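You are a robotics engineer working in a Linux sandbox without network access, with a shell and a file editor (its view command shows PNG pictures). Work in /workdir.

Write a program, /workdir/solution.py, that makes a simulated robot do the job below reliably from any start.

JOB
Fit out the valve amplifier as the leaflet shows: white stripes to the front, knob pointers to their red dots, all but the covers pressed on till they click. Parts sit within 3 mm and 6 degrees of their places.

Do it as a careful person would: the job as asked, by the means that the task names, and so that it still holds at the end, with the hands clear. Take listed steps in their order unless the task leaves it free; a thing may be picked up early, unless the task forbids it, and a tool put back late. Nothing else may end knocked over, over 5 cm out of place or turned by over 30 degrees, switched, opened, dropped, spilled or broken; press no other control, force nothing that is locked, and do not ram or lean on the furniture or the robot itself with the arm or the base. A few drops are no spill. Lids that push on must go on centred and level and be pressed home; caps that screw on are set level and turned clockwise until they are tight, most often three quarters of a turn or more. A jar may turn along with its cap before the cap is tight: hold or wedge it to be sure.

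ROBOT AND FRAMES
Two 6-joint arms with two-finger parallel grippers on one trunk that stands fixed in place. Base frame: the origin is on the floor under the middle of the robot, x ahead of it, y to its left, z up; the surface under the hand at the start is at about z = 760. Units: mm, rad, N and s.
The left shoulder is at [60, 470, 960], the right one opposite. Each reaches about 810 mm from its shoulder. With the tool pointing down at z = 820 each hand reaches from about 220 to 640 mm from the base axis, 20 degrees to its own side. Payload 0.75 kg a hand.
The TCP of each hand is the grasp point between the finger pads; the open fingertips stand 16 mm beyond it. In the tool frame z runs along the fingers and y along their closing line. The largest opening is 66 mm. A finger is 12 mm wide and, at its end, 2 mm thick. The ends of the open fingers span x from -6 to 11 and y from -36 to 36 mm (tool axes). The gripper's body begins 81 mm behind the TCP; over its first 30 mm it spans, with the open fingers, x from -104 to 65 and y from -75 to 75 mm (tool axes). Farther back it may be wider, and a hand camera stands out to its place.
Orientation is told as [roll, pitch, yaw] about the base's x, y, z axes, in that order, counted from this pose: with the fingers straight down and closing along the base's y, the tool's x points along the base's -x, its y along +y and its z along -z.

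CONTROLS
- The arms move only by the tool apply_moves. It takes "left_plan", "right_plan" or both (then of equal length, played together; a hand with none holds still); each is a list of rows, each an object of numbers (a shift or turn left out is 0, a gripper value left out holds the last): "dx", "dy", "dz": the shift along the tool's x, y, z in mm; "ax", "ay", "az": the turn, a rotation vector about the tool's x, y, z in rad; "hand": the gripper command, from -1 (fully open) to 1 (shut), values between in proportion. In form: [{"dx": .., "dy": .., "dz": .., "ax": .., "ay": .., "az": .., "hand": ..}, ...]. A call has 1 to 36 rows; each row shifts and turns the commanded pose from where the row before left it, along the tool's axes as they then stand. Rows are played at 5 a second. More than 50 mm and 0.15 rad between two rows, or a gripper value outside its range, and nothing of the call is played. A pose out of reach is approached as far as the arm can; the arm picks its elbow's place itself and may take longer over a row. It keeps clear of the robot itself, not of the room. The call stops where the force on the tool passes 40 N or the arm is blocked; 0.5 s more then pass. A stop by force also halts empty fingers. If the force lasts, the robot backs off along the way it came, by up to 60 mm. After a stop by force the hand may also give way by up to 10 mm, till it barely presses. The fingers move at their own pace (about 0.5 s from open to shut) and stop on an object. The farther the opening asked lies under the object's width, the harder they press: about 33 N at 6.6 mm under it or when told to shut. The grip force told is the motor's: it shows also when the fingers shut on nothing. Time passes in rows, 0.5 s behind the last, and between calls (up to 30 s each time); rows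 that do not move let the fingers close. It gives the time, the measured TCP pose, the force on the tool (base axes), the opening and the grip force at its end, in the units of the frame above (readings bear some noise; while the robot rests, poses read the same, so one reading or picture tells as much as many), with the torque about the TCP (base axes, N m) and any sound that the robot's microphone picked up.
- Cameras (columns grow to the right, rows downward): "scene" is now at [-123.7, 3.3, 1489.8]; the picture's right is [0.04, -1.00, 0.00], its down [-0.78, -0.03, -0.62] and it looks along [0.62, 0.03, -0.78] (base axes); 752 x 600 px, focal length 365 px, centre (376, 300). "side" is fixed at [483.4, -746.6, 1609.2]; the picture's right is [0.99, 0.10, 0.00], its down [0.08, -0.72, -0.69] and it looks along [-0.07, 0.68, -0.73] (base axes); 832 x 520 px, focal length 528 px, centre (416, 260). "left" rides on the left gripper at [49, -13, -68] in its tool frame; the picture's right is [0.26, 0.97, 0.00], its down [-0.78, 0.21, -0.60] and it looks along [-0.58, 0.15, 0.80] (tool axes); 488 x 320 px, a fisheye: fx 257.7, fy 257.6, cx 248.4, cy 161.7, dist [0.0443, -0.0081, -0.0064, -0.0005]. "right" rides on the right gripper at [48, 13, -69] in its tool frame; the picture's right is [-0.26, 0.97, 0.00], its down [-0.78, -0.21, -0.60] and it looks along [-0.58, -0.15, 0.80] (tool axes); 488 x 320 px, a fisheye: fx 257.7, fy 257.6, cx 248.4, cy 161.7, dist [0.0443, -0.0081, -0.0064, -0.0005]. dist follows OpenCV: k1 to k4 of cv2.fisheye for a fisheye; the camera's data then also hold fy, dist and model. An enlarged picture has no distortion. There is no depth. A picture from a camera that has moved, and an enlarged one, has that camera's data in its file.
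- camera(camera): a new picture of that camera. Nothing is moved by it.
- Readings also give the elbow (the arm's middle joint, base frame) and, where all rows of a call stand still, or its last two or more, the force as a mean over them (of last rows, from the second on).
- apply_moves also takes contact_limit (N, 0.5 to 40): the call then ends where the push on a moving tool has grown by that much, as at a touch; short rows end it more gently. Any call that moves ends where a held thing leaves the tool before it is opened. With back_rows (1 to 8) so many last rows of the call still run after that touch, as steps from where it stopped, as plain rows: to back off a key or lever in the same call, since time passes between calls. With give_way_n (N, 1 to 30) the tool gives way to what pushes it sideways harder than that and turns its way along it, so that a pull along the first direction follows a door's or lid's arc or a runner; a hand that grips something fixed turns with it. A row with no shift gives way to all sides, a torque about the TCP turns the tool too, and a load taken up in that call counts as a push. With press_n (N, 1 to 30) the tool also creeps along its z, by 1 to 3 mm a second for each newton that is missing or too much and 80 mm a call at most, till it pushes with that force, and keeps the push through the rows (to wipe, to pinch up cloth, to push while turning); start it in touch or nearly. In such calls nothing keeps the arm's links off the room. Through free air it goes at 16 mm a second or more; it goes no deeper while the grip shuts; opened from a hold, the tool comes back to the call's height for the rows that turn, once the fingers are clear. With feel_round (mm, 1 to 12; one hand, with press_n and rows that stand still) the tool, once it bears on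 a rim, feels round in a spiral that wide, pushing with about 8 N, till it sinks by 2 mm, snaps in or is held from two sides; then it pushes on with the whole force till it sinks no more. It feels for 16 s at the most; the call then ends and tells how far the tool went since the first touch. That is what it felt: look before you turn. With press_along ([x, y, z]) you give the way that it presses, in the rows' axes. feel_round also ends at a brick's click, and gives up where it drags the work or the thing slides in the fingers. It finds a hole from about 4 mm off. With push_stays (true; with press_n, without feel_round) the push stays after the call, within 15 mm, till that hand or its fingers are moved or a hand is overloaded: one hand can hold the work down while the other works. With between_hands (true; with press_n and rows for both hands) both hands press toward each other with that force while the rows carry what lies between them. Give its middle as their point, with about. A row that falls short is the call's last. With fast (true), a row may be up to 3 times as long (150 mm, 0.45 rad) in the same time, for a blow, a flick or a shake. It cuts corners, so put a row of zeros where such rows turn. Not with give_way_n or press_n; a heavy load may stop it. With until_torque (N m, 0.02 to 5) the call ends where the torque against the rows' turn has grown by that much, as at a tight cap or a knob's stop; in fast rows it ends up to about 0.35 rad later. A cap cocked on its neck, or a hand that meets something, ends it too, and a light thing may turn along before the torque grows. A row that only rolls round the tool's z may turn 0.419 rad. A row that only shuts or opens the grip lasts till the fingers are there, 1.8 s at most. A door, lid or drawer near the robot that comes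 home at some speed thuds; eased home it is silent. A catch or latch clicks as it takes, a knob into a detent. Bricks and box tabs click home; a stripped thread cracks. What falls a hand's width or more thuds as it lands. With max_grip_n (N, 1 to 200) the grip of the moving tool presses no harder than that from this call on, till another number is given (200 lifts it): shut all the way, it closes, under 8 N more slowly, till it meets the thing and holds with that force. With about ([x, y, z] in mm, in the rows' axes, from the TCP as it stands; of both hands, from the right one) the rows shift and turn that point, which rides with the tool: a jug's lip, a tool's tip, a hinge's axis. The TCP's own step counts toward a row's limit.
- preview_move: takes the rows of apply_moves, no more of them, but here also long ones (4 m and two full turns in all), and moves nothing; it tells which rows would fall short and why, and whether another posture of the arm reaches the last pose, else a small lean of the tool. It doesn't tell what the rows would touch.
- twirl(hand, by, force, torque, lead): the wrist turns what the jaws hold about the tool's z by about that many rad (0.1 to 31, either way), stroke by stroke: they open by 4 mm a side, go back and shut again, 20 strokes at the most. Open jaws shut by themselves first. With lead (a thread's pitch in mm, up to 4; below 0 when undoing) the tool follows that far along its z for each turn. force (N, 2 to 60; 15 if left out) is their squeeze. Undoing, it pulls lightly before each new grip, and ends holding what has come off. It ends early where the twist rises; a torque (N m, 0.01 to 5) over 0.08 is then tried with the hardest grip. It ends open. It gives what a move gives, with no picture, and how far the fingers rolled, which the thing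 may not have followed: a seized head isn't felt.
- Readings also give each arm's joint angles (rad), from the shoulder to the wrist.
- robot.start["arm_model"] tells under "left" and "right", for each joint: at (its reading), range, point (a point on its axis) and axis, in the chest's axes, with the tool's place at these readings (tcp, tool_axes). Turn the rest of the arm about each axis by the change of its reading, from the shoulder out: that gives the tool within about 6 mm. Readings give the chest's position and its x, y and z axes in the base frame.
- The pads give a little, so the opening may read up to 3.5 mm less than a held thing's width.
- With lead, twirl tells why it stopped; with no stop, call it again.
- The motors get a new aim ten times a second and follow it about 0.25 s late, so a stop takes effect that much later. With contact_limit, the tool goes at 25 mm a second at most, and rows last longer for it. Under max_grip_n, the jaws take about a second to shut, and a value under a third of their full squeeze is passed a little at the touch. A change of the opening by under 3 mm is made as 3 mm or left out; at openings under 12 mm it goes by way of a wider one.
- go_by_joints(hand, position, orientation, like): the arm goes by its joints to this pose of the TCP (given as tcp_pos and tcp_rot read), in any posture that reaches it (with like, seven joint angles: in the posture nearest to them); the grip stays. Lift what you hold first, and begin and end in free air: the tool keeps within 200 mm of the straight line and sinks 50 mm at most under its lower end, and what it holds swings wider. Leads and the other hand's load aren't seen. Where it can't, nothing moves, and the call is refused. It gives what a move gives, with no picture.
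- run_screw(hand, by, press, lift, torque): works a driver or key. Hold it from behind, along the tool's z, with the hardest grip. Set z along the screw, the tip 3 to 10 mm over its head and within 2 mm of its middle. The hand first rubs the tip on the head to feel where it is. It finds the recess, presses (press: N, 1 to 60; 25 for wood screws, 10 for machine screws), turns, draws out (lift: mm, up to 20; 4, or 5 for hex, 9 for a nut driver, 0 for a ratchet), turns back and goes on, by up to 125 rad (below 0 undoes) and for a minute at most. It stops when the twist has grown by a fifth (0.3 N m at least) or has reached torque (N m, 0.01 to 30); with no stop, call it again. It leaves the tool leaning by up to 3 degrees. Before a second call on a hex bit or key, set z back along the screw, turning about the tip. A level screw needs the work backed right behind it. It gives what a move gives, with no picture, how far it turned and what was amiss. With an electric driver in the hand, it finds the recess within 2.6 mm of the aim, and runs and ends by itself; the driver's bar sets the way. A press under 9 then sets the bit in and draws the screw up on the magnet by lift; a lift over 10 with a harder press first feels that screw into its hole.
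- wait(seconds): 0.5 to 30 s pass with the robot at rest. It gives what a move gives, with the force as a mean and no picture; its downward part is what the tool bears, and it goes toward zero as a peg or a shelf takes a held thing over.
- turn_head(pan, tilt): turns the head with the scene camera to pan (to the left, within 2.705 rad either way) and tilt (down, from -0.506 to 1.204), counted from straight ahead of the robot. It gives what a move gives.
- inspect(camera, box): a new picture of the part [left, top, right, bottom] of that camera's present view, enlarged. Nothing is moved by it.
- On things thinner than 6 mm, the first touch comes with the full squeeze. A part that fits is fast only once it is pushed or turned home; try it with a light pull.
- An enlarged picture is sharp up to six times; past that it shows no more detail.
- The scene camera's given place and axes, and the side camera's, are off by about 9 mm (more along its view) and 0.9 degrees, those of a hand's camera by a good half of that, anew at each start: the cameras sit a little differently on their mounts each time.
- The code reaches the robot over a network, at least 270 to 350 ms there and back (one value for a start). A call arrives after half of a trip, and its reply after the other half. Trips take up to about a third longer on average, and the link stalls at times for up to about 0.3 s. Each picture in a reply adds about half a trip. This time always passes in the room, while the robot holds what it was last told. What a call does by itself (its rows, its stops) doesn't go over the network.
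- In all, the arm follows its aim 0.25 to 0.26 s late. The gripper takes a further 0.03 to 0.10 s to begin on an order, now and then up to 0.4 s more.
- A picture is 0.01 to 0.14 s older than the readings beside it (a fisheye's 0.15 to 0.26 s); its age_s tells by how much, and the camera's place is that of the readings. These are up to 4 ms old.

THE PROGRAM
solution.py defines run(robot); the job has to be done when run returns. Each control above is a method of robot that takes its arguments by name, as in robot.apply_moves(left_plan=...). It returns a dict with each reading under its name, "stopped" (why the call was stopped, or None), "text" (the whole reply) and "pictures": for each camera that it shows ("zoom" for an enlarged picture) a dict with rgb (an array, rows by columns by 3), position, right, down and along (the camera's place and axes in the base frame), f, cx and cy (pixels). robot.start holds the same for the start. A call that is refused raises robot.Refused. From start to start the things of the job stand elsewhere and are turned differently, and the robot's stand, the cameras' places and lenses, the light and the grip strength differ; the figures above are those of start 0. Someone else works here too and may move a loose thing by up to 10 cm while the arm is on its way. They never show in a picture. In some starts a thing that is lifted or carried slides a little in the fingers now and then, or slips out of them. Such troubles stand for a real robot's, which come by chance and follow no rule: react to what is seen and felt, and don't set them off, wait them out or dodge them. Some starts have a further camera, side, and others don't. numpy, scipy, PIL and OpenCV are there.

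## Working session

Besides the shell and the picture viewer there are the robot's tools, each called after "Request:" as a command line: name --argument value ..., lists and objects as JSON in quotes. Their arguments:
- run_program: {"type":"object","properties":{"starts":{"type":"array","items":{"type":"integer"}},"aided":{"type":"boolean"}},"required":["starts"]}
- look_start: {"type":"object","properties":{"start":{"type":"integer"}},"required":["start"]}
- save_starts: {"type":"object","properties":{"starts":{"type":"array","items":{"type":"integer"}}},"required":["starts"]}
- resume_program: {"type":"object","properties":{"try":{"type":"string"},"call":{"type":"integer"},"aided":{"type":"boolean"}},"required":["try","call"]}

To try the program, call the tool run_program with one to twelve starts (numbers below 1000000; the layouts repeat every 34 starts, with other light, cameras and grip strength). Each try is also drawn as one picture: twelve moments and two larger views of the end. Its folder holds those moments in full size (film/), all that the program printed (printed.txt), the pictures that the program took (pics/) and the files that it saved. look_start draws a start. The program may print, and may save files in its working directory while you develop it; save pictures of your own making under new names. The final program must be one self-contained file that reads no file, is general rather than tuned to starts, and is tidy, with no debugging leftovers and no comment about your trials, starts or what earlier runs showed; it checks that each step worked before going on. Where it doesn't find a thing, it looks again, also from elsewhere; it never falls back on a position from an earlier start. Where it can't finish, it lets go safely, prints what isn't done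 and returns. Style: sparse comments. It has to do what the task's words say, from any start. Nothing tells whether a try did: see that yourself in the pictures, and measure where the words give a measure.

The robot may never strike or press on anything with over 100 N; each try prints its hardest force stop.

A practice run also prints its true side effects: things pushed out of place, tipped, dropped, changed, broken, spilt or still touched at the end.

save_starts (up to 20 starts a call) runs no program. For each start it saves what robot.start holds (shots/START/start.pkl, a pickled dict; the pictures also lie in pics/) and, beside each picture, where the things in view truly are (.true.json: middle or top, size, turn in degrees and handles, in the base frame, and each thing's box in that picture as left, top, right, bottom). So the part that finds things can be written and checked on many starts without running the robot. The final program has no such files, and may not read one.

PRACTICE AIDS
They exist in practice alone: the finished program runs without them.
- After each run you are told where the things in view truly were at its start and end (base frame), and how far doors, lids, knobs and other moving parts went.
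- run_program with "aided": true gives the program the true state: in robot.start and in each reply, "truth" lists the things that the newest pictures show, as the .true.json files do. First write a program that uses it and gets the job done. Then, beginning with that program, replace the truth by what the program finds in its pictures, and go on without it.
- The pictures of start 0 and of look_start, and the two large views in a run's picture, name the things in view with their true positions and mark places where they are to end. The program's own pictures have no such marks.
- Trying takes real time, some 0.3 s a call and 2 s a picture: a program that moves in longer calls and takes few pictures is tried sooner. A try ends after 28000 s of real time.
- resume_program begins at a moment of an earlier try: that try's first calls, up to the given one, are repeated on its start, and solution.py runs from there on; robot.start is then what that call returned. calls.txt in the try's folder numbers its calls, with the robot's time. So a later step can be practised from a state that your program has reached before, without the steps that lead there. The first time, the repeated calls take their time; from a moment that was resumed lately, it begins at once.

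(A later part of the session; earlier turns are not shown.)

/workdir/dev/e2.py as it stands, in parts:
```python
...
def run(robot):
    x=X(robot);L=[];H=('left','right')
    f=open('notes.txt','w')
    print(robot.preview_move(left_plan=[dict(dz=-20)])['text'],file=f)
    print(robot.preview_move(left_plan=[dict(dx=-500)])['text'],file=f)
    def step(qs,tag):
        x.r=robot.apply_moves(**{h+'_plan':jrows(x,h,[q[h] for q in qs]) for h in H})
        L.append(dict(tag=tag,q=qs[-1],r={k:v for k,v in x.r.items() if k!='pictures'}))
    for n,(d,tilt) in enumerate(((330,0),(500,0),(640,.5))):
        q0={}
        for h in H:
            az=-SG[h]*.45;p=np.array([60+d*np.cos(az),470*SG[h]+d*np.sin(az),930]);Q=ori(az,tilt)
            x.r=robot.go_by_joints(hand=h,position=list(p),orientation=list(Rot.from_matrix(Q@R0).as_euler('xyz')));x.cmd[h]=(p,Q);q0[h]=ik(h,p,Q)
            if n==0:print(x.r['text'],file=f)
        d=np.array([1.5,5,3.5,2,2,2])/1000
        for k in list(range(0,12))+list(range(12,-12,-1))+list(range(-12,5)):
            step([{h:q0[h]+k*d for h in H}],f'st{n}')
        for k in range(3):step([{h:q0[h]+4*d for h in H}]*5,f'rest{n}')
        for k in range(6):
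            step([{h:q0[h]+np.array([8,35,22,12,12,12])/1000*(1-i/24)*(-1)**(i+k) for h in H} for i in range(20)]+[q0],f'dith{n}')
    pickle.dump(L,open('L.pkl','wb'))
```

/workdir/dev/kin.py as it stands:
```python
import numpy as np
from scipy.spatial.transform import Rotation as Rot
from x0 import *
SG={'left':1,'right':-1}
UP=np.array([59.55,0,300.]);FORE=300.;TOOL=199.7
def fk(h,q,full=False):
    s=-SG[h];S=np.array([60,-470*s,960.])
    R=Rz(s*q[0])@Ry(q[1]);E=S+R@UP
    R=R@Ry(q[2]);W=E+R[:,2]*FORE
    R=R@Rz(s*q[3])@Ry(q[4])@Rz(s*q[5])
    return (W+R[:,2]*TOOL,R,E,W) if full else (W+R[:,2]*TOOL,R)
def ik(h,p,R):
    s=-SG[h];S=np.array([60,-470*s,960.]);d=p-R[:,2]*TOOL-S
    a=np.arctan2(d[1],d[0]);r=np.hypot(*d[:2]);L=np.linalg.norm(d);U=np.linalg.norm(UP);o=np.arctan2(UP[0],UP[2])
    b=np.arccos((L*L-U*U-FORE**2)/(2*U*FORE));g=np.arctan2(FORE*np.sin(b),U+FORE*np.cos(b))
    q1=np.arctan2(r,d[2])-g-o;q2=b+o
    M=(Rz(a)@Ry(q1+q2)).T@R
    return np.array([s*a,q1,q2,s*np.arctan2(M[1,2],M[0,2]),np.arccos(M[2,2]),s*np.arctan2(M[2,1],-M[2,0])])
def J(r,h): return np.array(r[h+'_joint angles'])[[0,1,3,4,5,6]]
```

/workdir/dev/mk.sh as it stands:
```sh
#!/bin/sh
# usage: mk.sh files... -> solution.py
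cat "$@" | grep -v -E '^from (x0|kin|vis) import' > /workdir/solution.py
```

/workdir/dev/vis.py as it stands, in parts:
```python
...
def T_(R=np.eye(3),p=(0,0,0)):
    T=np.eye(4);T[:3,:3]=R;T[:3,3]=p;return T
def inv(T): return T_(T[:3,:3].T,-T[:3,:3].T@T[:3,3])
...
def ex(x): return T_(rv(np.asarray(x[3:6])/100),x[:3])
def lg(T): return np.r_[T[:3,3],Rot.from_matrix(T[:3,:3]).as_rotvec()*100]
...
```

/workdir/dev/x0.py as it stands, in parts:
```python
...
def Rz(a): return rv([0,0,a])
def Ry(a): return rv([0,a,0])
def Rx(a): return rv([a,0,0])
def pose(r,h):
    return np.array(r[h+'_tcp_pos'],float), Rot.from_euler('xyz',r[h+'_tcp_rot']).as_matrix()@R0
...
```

```bash
cd /workdir; grep -v -E '^(right|chest|head)' runs/006_start0/notes.txt; cat > /tmp/a.py <<'E'
import sys;sys.path.insert(0,'dev')
from vis import *
np.set_printoptions(precision=1,suppress=True,linewidth=200)
L=pickle.load(open('runs/006_start0/L.pkl','rb'))
im=np.full((1200,1500,3),255,'u1')
for hi,h in enumerate(('left','right')):
  for n in range(3):
    E=[e for e in L if e['tag'][-1]==str(n)];q0=E[0]['q'][h]
    c=np.array([e['q'][h]-q0 for e in E])*1000;m=np.array([ik(h,*pose(e['r'],h))-q0 for e in E])*1000
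    for j in range(6):
        sc=90/abs(c[:,j]).max()
        for y,col in((c[:,j],(0,0,0)),(m[:,j],((0,0,255),(255,0,0))[hi])):
            P=np.c_[n*500+10+np.arange(len(y))*7.5,j*200+100-y*sc].astype('i4');cv2.polylines(im,[P],False,col,1,cv2.LINE_AA)
            for p in P:cv2.circle(im,p,1,col,-1)
    print(h,n,q0*100,'dither',(m-c)[-6:].mean(0),(m-c)[-6:].std(0))
cv2.imwrite('v/p1.png',im)
E
python3 /tmp/a.py
```

```text
every row is in reach
left hand would fall short: row 1 (row 1: the arm is stretched; short by 335.0 mm and 0.0 rad; no clear posture reaches the last pose from here)
t: 2.3
left_tcp_pos: [355.5, 325.1, 920.5]
left_tcp_rot: [0.002, 0.033, -0.45]
left_contact_force: [6.2, -3.9, -0.1]
left_ft_torque: [0.05, 0.15, 0.05]
left_width: 65.9
left_finger_force: 0.0
left_joint angles: [0.457, 0.033, 0.0, 2.016, -0.002, 1.127, 0.007]
left_elbow: [122.0, 439.1, 1258.0]
t: 4.5
left_tcp_pos: [355.7, 326.6, 920.1]
left_tcp_rot: [0.002, 0.033, -0.45]
left_contact_force: [4.6, -3.3, -0.4]
left_ft_torque: [0.03, -0.01, 0.0]
left_width: 65.9
left_finger_force: 0.0
left_joint angles: [0.452, 0.033, 0.0, 2.018, -0.002, 1.126, 0.002]
left_elbow: [122.2, 440.2, 1257.9]Traceback (most recent call last):
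  File "/tmp/a.py", line 4, in <module>
    L=pickle.load(open('runs/006_start0/L.pkl','rb'))
                  ~~~~^^^^^^^^^^^^^^^^^^^^^^^^^^^^^^
FileNotFoundError: [Errno 2] No such file or directory: 'runs/006_start0/L.pkl'
```

View /workdir/v/p1.png

```text
The path /workdir/v/p1.png does not exist. Please provide a valid path.
```

```bash
cd /workdir && sed -i 's/np.array(\[8,35,22,12,12,12\])/np.array([8,35,-22,12,12,12])/' dev/e2.py && dev/mk.sh dev/x0.py dev/kin.py dev/e2.py; sed -i 's/006_/007_/' /tmp/a.py
```

```text
(no output)
```

Request:
run_program --starts '[0]' --aided true

```text
start 0: the program ran to its end; ended at 290 s after 194 calls; force stops 0; side effects: none; picture: runs/007_start0/film.png
truly, at the start (base frame, mm): transformer cover middle [468.0, -145.0, 792.0], turned -88.0 degrees; transformer cover middle [473.0, -255.0, 792.0], turned -88.0 degrees; power valve middle [276.0, 414.0, 811.0], turned -82.0 degrees; power valve middle [379.0, 355.0, 811.0], turned -82.0 degrees; power valve middle [389.0, 284.0, 811.0], turned -82.0 degrees; power valve middle [473.0, 368.0, 811.0], turned -82.0 degrees; driver valve middle [295.0, 271.0, 799.0], turned -82.0 degrees; driver valve middle [370.0, 427.0, 799.0], turned -82.0 degrees; rectifier valve middle [483.0, 297.0, 817.0], turned -82.0 degrees; capacitor middle [251.0, 337.0, 783.0], turned -51.0 degrees; capacitor middle [320.0, 346.0, 783.0], turned 100.0 degrees; valve shield middle [362.0, -170.0, 786.0], turned -157.0 degrees; valve shield middle [373.0, -318.0, 786.0], turned 60.0 degrees; amplifier knob middle [296.0, -140.0, 776.0], turned -107.0 degrees; amplifier knob middle [286.0, -208.0, 776.0], turned -88.0 degrees; amplifier knob middle [289.0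, -278.0, 776.0], turned -88.0 degrees
truly, at the end (base frame, mm): transformer cover middle [468.0, -145.0, 792.0], turned -88.0 degrees; transformer cover middle [473.0, -255.0, 792.0], turned -88.0 degrees; power valve middle [276.0, 414.0, 811.0], turned -82.0 degrees; power valve middle [379.0, 355.0, 811.0], turned -82.0 degrees; power valve middle [389.0, 284.0, 811.0], turned -82.0 degrees; power valve middle [473.0, 368.0, 811.0], turned -82.0 degrees; driver valve middle [295.0, 271.0, 799.0], turned -82.0 degrees; driver valve middle [370.0, 427.0, 799.0], turned -82.0 degrees; rectifier valve middle [483.0, 297.0, 817.0], turned -82.0 degrees; capacitor middle [251.0, 337.0, 783.0], turned -51.0 degrees; capacitor middle [320.0, 346.0, 783.0], turned 100.0 degrees; valve shield middle [362.0, -170.0, 786.0], turned -157.0 degrees; valve shield middle [373.0, -318.0, 786.0], turned 60.0 degrees; amplifier knob middle [296.0, -140.0, 776.0], turned -107.0 degrees; amplifier knob middle [286.0, -208.0, 776.0], turned -88.0 degrees; amplifier knob middle [289.0, -278.0, 776.0], turned -88.0 degrees
```

```bash
cd /workdir; python3 /tmp/a.py
```

```text
left 0 [ 45.    0.1 201.9   0.  112.2   0. ] dither [-4.3 19.   3.4 -0.7  1.4 -4.9] [1.  2.8 1.1 2.2 1.8 1.4]
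left 1 [ 45.   54.1 122.1   0.  138.   -0. ] dither [-0.5 27.5  4.5 -0.2  1.8 -0.3] [1.  2.5 4.  1.5 1.6 1. ]
left 2 [45.  74.1 95.  -0.  95.1  0. ] dither [ 0.8 30.4 11.  -2.1  1.3  2.6] [1.2 3.  4.1 2.5 2.6 2.3]
right 0 [ 45.    0.1 201.9   0.  112.2   0. ] dither [-3.4 16.9  4.   0.3  0.6 -4.2] [2.8 2.  1.8 2.4 2.2 3.8]
right 1 [ 45.   54.1 122.1   0.  138.   -0. ] dither [ 0.3 29.4  2.6  0.5  3.5 -0.5] [0.7 2.7 2.7 2.3 3.6 1.1]
right 2 [45.  74.1 95.  -0.  95.1  0. ] dither [-0.1 31.1  8.7  0.6 -1.8 -1. ] [1.2 0.8 2.3 1.6 3.2 1.6]
```

View /workdir/v/p1.png

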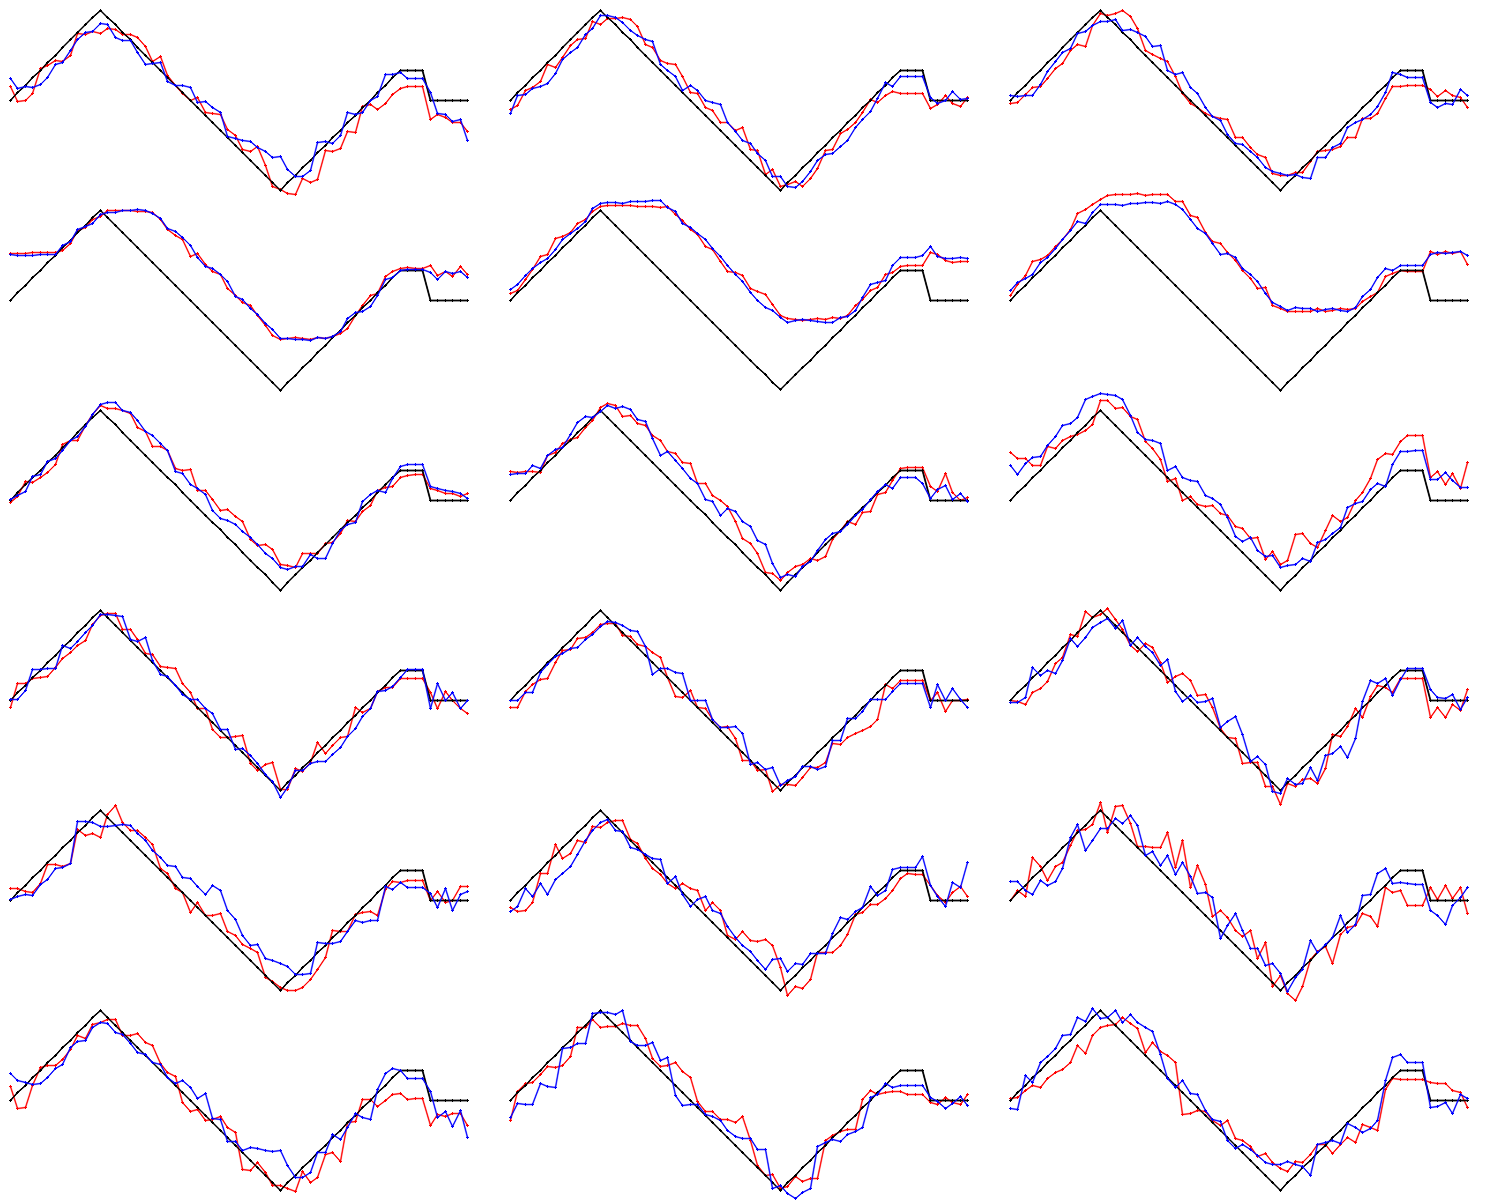

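```bash
cd /workdir; cat >> dev/kin.py <<'E'
def axes(h,q):
    s=-SG[h];S=np.array([60,-470*s,960.]);R=Rz(s*q[0]);a=[s*R[:,2],R[:,1],R[:,1]];R=R@Ry(q[1]);E=S+R@UP;R=R@Ry(q[2]);W=E+R[:,2]*FORE
    a.append(s*R[:,2]);R=R@Rz(s*q[3]);a.append(R[:,1]);R=R@Ry(q[4]);a.append(s*R[:,2]);R=R@Rz(s*q[5])
    return np.array(a),np.array([S,S,E,W,W,W]),R
def tau(h,q):
    a,P,R=axes(h,q);S,E,W=P[1],P[2],P[3]
    ms=[(1,.8,S+.7*(E-S)),(2,.32,E+.35*(W-E)),(3,.41,E+.85*(W-E)),(4,.11,W+45*R[:,2]),(5,.6,W+110*R[:,2]-25*R[:,0])]
    return np.array([sum(a[j]@np.cross(c-P[j],[0,0,-9.81*m])/1000 for k,m,c in ms if k>=j) for j in range(6)])
def jac(h,q):
    a,P,R=axes(h,q);p=P[3]+R[:,2]*TOOL
    return np.c_[np.cross(a,p-P)/1000,a].T
E
cat > /tmp/a.py <<'E'
import sys;sys.path.insert(0,'dev')
from vis import *
np.set_printoptions(precision=2,suppress=True,linewidth=200)
L=pickle.load(open('runs/007_start0/L.pkl','rb'))
for hi,h in enumerate(('left','right')):
  for n in range(3):
    E=[e for e in L if e['tag']=='st'+str(n)];q0=E[0]['q'][h]
    c=np.array([e['q'][h] for e in E]);m=np.array([ik(h,*pose(e['r'],h)) for e in E]);e=(m-c)*1000
    T=np.array([jac(h,q).T@np.r_[x['r'][h+'_contact_force'],x['r'][h+'_ft_torque']] for q,x in zip(m,E)])
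    up=list(range(9,13))+list(range(48,53));dn=list(range(24,37))
    print(h,n,'g',tau(h,q0)[1:5],'\n  +',e[up].mean(0),T[up].mean(0),'\n  -',e[dn].mean(0),T[dn].mean(0))
    st=list(range(13,18))+list(range(37,43));print('  kp1',np.polyfit(e[st,1]/1000,T[st,1],1))
    d=np.array([lg(T_(*fk(h,a)[::-1]))[:3]-lg(T_(*fk(h,b+e[dn].mean(0)/1000)[::-1]))[:3] for a,b in zip(m[dn],c[dn])]);print('  noise',d.std(0),np.diff(d,axis=0).std(0))
E
python3 /tmp/a.py
```

```text
left 0 g [4.42 3.25 0.   0.15] 
  + [-2.74  0.74 -1.21 -2.07 -3.13 -3.12] [-0.04 -0.74 -0.69 -0.08 -0.11 -0.02] 
  - [ 1.44 33.69 12.    0.95  1.41  0.02] [ 0.08  1.2   0.63  0.08 -0.14  0.02]
  kp1 [29.96 -0.34]
  noise [0.64 0.3  0.38] [0.7  0.39 0.43]
left 1 g [ 7.56  3.53 -0.    0.15] 
  + [-2.13  4.33 -1.64 -3.61 -3.07 -1.56] [-0.08 -1.11 -0.81 -0.07 -0.17 -0.02] 
  - [ 2.26 48.78  9.61  0.61  4.97  3.31] [-0.04  1.52  0.6  -0.   -0.22  0.01]
  kp1 [19.34 -0.51]
  noise [0.76 0.52 0.62] [0.59 0.63 0.82]
left 2 g [8.72 3.88 0.   0.46] 
  + [-2.75  5.51  6.95 -0.31 -2.71 -4.69] [-0.09 -0.78  0.   -0.04  0.29 -0.01] 
  - [ 1.91 55.54  8.5   0.75  4.97  2.37] [ 0.16  1.84  0.51  0.06 -0.24  0.02]
  kp1 [55.16 -1.22]
  noise [0.8  0.31 1.26] [0.67 0.41 1.73]
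right 0 g [4.42 3.25 0.   0.15] 
  + [-0.82 -0.91  0.34 -1.74 -2.37 -1.32] [-0.06 -0.7  -0.69 -0.09 -0.12 -0.03] 
  - [ 3.11 34.82  8.92  0.74  6.4   3.82] [0.07 1.22 0.86 0.11 0.02 0.02]
  kp1 [52.72 -0.7 ]
  noise [0.47 0.41 0.5 ] [0.3  0.43 0.62]
right 1 g [ 7.56  3.53 -0.    0.15] 
  + [-1.58  5.76  0.07 -3.36 -1.41 -1.51] [-0.04 -0.97 -0.69 -0.06 -0.12 -0.02] 
  - [ 3.03 47.68 11.28  2.04  3.04  2.22] [ 0.15  1.52  0.58  0.1  -0.23  0.02]
  kp1 [35.48 -0.95]
  noise [0.58 0.47 0.75] [0.57 0.52 0.78]
right 2 g [8.72 3.88 0.   0.46] 
  + [-1.38  5.6   6.62 -1.19 -1.07  0.05] [-0.11 -0.57  0.13 -0.03  0.32 -0.01] 
  - [ 1.78 54.71  9.37  2.44  4.43  2.36] [ 0.2   1.66  0.42  0.09 -0.26  0.02]
  kp1 [13.91 -0.27]
  noise [0.44 0.33 1.03] [0.6  0.58 1.47]
```

```bash
cd /workdir && cat > /tmp/a.py <<'E'
import sys;sys.path.insert(0,'dev')
from vis import *
np.set_printoptions(precision=2,suppress=True,linewidth=200)
A=pickle.load(open('/tmp/cal.pkl','rb'))
for s in(0,34,68):
    O=[o for o in A if o['s']==s and o['tag']=='cal' and o['e']<.2 and len(o['idx'])>=30]
    M={}
    for h in SG:
        Ms=[inv(T_(*pose(o['r'],h)[::-1]))@o['v'].T0 for o in O if o['cam']==h];d=np.array([lg(inv(Ms[0])@m) for m in Ms]);M[h]=Ms[0]@ex(d.mean(0));print('mount',lg(M[h]),d.std(0))
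    for src in('tcp','cam'):
      Q=[ik(o['cam'],*pose(o['r'],o['cam'])) if src=='tcp' else ik(o['cam'],(t:=o['v'].T0@inv(M[o['cam']]))[:3,3],t[:3,:3]) for o in O]
      for free in(0,1):
        def res(x):
            C=T_(Rz(x[3]/100),np.array([371,80,815])+x[:3]);out=[]
            for o,q in zip(O,Q):
                h=o['cam'];y=x[4:22] if h=='left' else x[22:]
                out.append(lg(inv(C@o['v'].T@inv(M[h]))@ex(y[12:]*free*[1,1,0,1,1,0])@T_(*fk(h,q+y[:6]/100)[::-1])@ex(y[6:12])))
            return np.r_[np.concatenate(out),x*np.r_[[.001]*4,([.03]*6+[.03]*3+[.2]*3+[.03]*6)*2]]
        r=least_squares(res,np.zeros(40));print(s,src,free,'rms',np.std(r.fun[:-40].reshape(-1,6),0),r.x[:4])
        if src=='cam':print('   ',*r.x[4:22].reshape(3,6));print('   ',*r.x[22:].reshape(3,6))
E
time python3 /tmp/a.py
```

```text
mount [ 49.04 -12.63 -68.53 -54.42 -41.92 126.39] [0.14 0.15 0.19 0.07 0.09 0.08]
mount [ 48.06  12.92 -69.27 -44.74 -58.26 175.87] [0.14 0.15 0.17 0.09 0.07 0.06]
0 tcp 0 rms [0.17 0.2  0.27 0.11 0.17 0.07] [ 9.39 -4.61  3.13  0.94]
0 tcp 1 rms [0.16 0.17 0.16 0.11 0.11 0.08] [11.28 -5.29  2.6   0.19]
0 cam 0 rms [0.18 0.18 0.26 0.12 0.17 0.05] [ 9.61 -4.61  3.03  0.97]
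    [-2.59  0.17 -0.96  5.22  2.95  0.34] [-6.3   1.   -3.86  1.47  0.3  -0.01] [ 0. -0.  0.  0.  0. -0.]
    [ 2.2  -0.02  0.33 -4.5  -3.14  1.93] [-0.1  -0.45  4.98 -0.15  1.16  0.04] [0. 0. 0. 0. 0. 0.]
0 cam 1 rms [0.15 0.15 0.15 0.11 0.1  0.06] [13.23 -5.52  3.38  0.17]
    [-1.81 -0.3  -1.01  4.97  3.02  0.37] [-6.31  1.11 -3.98  1.34  0.21 -0.01] [ 0.28  2.28 -0.    0.1   0.64 -0.  ]
    [ 1.45 -0.22  0.42 -4.41 -3.3   2.  ] [-0.13 -0.42  5.59 -0.22  1.11  0.04] [-0.3  -2.27 -0.   -0.38 -0.03  0.  ]
mount [ 47.63 -12.23 -69.63 -54.43 -41.92 126.42] [0.17 0.23 0.17 0.08 0.08 0.11]
mount [ 48.08  12.95 -69.27 -44.79 -58.28 175.88] [0.13 0.15 0.15 0.08 0.07 0.06]
34 tcp 0 rms [0.18 0.23 0.26 0.13 0.18 0.08] [ 9.56 -4.64  3.1   0.9 ]
34 tcp 1 rms [0.14 0.18 0.18 0.13 0.11 0.09] [11.82 -5.65  3.13  0.02]
34 cam 0 rms [0.16 0.22 0.24 0.11 0.15 0.05] [ 9.35 -4.65  3.12  0.96]
    [-2.56  0.09 -0.89  5.27  2.92  0.35] [-0.35 -2.62 -0.41 -0.52  0.31 -0.01] [-0.  0.  0. -0.  0. -0.]
    [ 2.25 -0.07  0.42 -4.55 -3.16  1.35] [ 1.91 -2.55 -1.05  0.1  -0.94  0.03] [0. 0. 0. 0. 0. 0.]
34 cam 1 rms [0.15 0.18 0.16 0.1  0.08 0.06] [11.61 -5.84  3.24  0.12]
    [-1.73 -0.27 -0.93  5.06  2.97  0.37] [-0.36 -2.54 -0.47 -0.63  0.23 -0.01] [ 0.3   1.83  0.    0.06  0.52 -0.  ]
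    [ 1.51 -0.08  0.42 -4.41 -3.29  1.46] [ 1.87 -2.46 -0.54  0.01 -0.97  0.03] [-0.31 -1.82 -0.   -0.28 -0.16  0.  ]
mount [ 47.64 -12.28 -69.56 -54.35 -41.74 126.37] [0.17 0.17 0.18 0.1  0.11 0.11]
mount [ 48.15  12.99 -69.3  -44.9  -58.15 175.94] [0.21 0.2  0.19 0.14 0.07 0.06]
68 tcp 0 rms [0.17 0.21 0.28 0.12 0.18 0.07] [ 9.25 -4.65  2.47  0.96]
68 tcp 1 rms [0.14 0.19 0.2  0.12 0.13 0.08] [11.7  -5.79  2.49  0.13]
68 cam 0 rms [0.19 0.24 0.24 0.11 0.18 0.05] [ 9.57 -4.48  3.15  1.03]
    [-2.62  0.03 -0.84  5.25  2.76  0.81] [ 3.25  2.45  2.28 -0.7   0.64 -0.02] [-0.  0. -0.  0.  0. -0.]
    [ 2.25  0.06  0.22 -4.73 -3.04  0.88] [ 4.46 -0.37 -8.63 -0.19 -0.26  0.02] [0. 0. 0. 0. 0. 0.]
68 cam 1 rms [0.16 0.21 0.16 0.11 0.12 0.05] [11.47 -5.84  2.79  0.19]
    [-1.76 -0.23 -0.87  5.02  2.78  0.88] [ 3.23  2.52  2.25 -0.83  0.57 -0.02] [ 0.36  1.04  0.   -0.02  0.48 -0.  ]
    [ 1.56  0.23  0.12 -4.62 -3.13  1.04] [ 4.41 -0.29 -8.32 -0.25 -0.27  0.02] [-0.38 -1.04 -0.   -0.16 -0.17  0.  ]
real	0m27.996s
user	0m38.736s
sys	0m0.060s
```

```bash
cd /workdir && cat > /tmp/a.py <<'E'
import sys;sys.path.insert(0,'dev')
from vis import *
import kin
np.set_printoptions(precision=2,suppress=True,linewidth=200)
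A=pickle.load(open('/tmp/cal.pkl','rb'))
def fk2(h,q,l):
    s=-SG[h];S=np.array([60,-470*s,960.])
    R=Rz(s*q[0]);S=S+R@[l[2],l[3],0];R=R@Rx(l[4]/100)@Ry(q[1]);E=S+R@(UP+[0,0,l[0]])
    R=R@Ry(q[2]);W=E+R[:,2]*(FORE+l[1])
    R=R@Rz(s*q[3])@Ry(q[4])@Rz(s*q[5])
    return T_(R,W+R[:,2]*TOOL+[0,0,l[5]])
for s in(0,34):
    O=[o for o in A if o['s']==s and o['tag']=='cal' and o['e']<.2 and len(o['idx'])>=30]
    M={}
    for h in SG:
        Ms=[inv(T_(*pose(o['r'],h)[::-1]))@o['v'].T0 for o in O if o['cam']==h];d=np.array([lg(inv(Ms[0])@m) for m in Ms]);M[h]=Ms[0]@ex(d.mean(0))
    Q=[ik(o['cam'],(t:=o['v'].T0@inv(M[o['cam']]))[:3,3],t[:3,:3]) for o in O];TA=[tau(o['cam'],q) for o,q in zip(O,Q)]
    for free in('sag','gain','len'):
        def res(x):
            C=T_(Rz(x[3]/100),np.array([371,80,815])+x[:3]);out=[]
            for o,q,t in zip(O,Q,TA):
                h=o['cam'];y=x[4:22] if h=='left' else x[22:]
                out.append(lg(inv(C@o['v'].T@inv(M[h]))@fk2(h,q+(y[:6]+y[12:]*(t*(free=='sag')+q*(free=='gain')))/100,y[12:]*(free=='len'))@ex(y[6:12])))
            return np.r_[np.concatenate(out),x*np.r_[[.001]*4,([.03]*6+[.03]*3+[.2]*3+[.03]*6)*2]]
        r=least_squares(res,np.zeros(40));print(s,free,'rms',np.std(r.fun[:-40].reshape(-1,6),0),r.x[:4])
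        print('   ',*r.x[4:22].reshape(3,6));print('   ',*r.x[22:].reshape(3,6))
E
time python3 /tmp/a.py
```

```text
0 sag rms [0.17 0.18 0.25 0.12 0.17 0.05] [ 9.56 -4.92  3.66  0.95]
    [-2.54  0.23 -0.85  5.23  3.06  0.38] [-6.28  0.98 -4.17  1.46  0.34 -0.01] [-0.   -0.   -0.08 -0.2  -0.05 -0.48]
    [ 2.18 -0.5   0.53 -4.48 -3.12  1.91] [-0.02 -0.45  4.78 -0.15  1.2   0.04] [ 0.    0.04 -0.03 -0.22  0.02  0.71]
0 gain rms [0.16 0.17 0.24 0.12 0.16 0.06] [10.   -5.3   3.58  0.93]
    [-2.21  0.47 -1.56  5.23  2.86  0.35] [-6.22  1.01 -4.47  1.47  0.31 -0.01] [-0.38 -0.03  0.12 -0.08  0.17 -0.08]
    [ 2.29 -0.23  0.58 -4.49 -3.13  1.85] [ 0.05 -0.48  4.65 -0.16  1.18  0.04] [-0.2   0.11 -0.08 -0.01 -0.05 -0.01]
0 len rms [0.15 0.16 0.25 0.12 0.12 0.06] [ 9.31 -4.8   2.72  0.99]
    [-2.52  0.37 -1.24  4.93  2.99  0.5 ] [-6.3   0.93 -4.14  1.41  0.31 -0.01] [-0.14  0.96 -1.53 -0.42 -0.34 -0.1 ]
    [ 2.3   0.11  0.3  -4.4  -3.23  2.  ] [-0.08 -0.47  5.16 -0.15  1.15  0.04] [ 0.33 -0.3  -0.46 -0.51 -0.13  0.1 ]
34 sag rms [0.15 0.22 0.23 0.12 0.15 0.05] [ 9.17 -4.92  3.95  0.94]
    [-2.5  -0.   -0.71  5.28  3.07  0.39] [-0.32 -2.66 -0.71 -0.53  0.34 -0.01] [ 0.    0.01 -0.1  -0.14 -0.01 -0.96]
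    [ 2.26 -0.51  0.46 -4.54 -3.08  1.36] [ 1.99 -2.52 -1.4   0.11 -0.9   0.03] [ 0.    0.04  0.01 -0.22 -0.18  0.79]
34 gain rms [0.15 0.21 0.23 0.12 0.15 0.06] [ 9.54 -5.25  3.82  0.91]
    [-2.17  0.28 -1.36  5.28  2.92  0.36] [-0.24 -2.63 -0.98 -0.53  0.32 -0.01] [-0.37  0.02  0.08 -0.14  0.11 -0.08]
    [ 2.37 -0.24  0.73 -4.55 -3.11  1.32] [ 2.05 -2.54 -1.47  0.09 -0.93  0.03] [-0.18  0.04 -0.13 -0.03 -0.07 -0.01]
34 len rms [0.14 0.18 0.23 0.11 0.1  0.06] [ 8.84 -4.77  2.93  0.98]
    [-2.49  0.29 -1.17  4.98  2.95  0.5 ] [-0.32 -2.72 -0.76 -0.58  0.31 -0.01] [-0.18  0.74 -1.48 -0.55 -0.35 -0.06]
    [ 2.34 -0.01  0.44 -4.32 -3.24  1.39] [ 1.94 -2.53 -0.92  0.07 -0.94  0.03] [ 0.13 -0.61  0.07 -0.35 -0.28  0.06]
real	0m12.394s
user	0m16.737s
sys	0m0.054s
```

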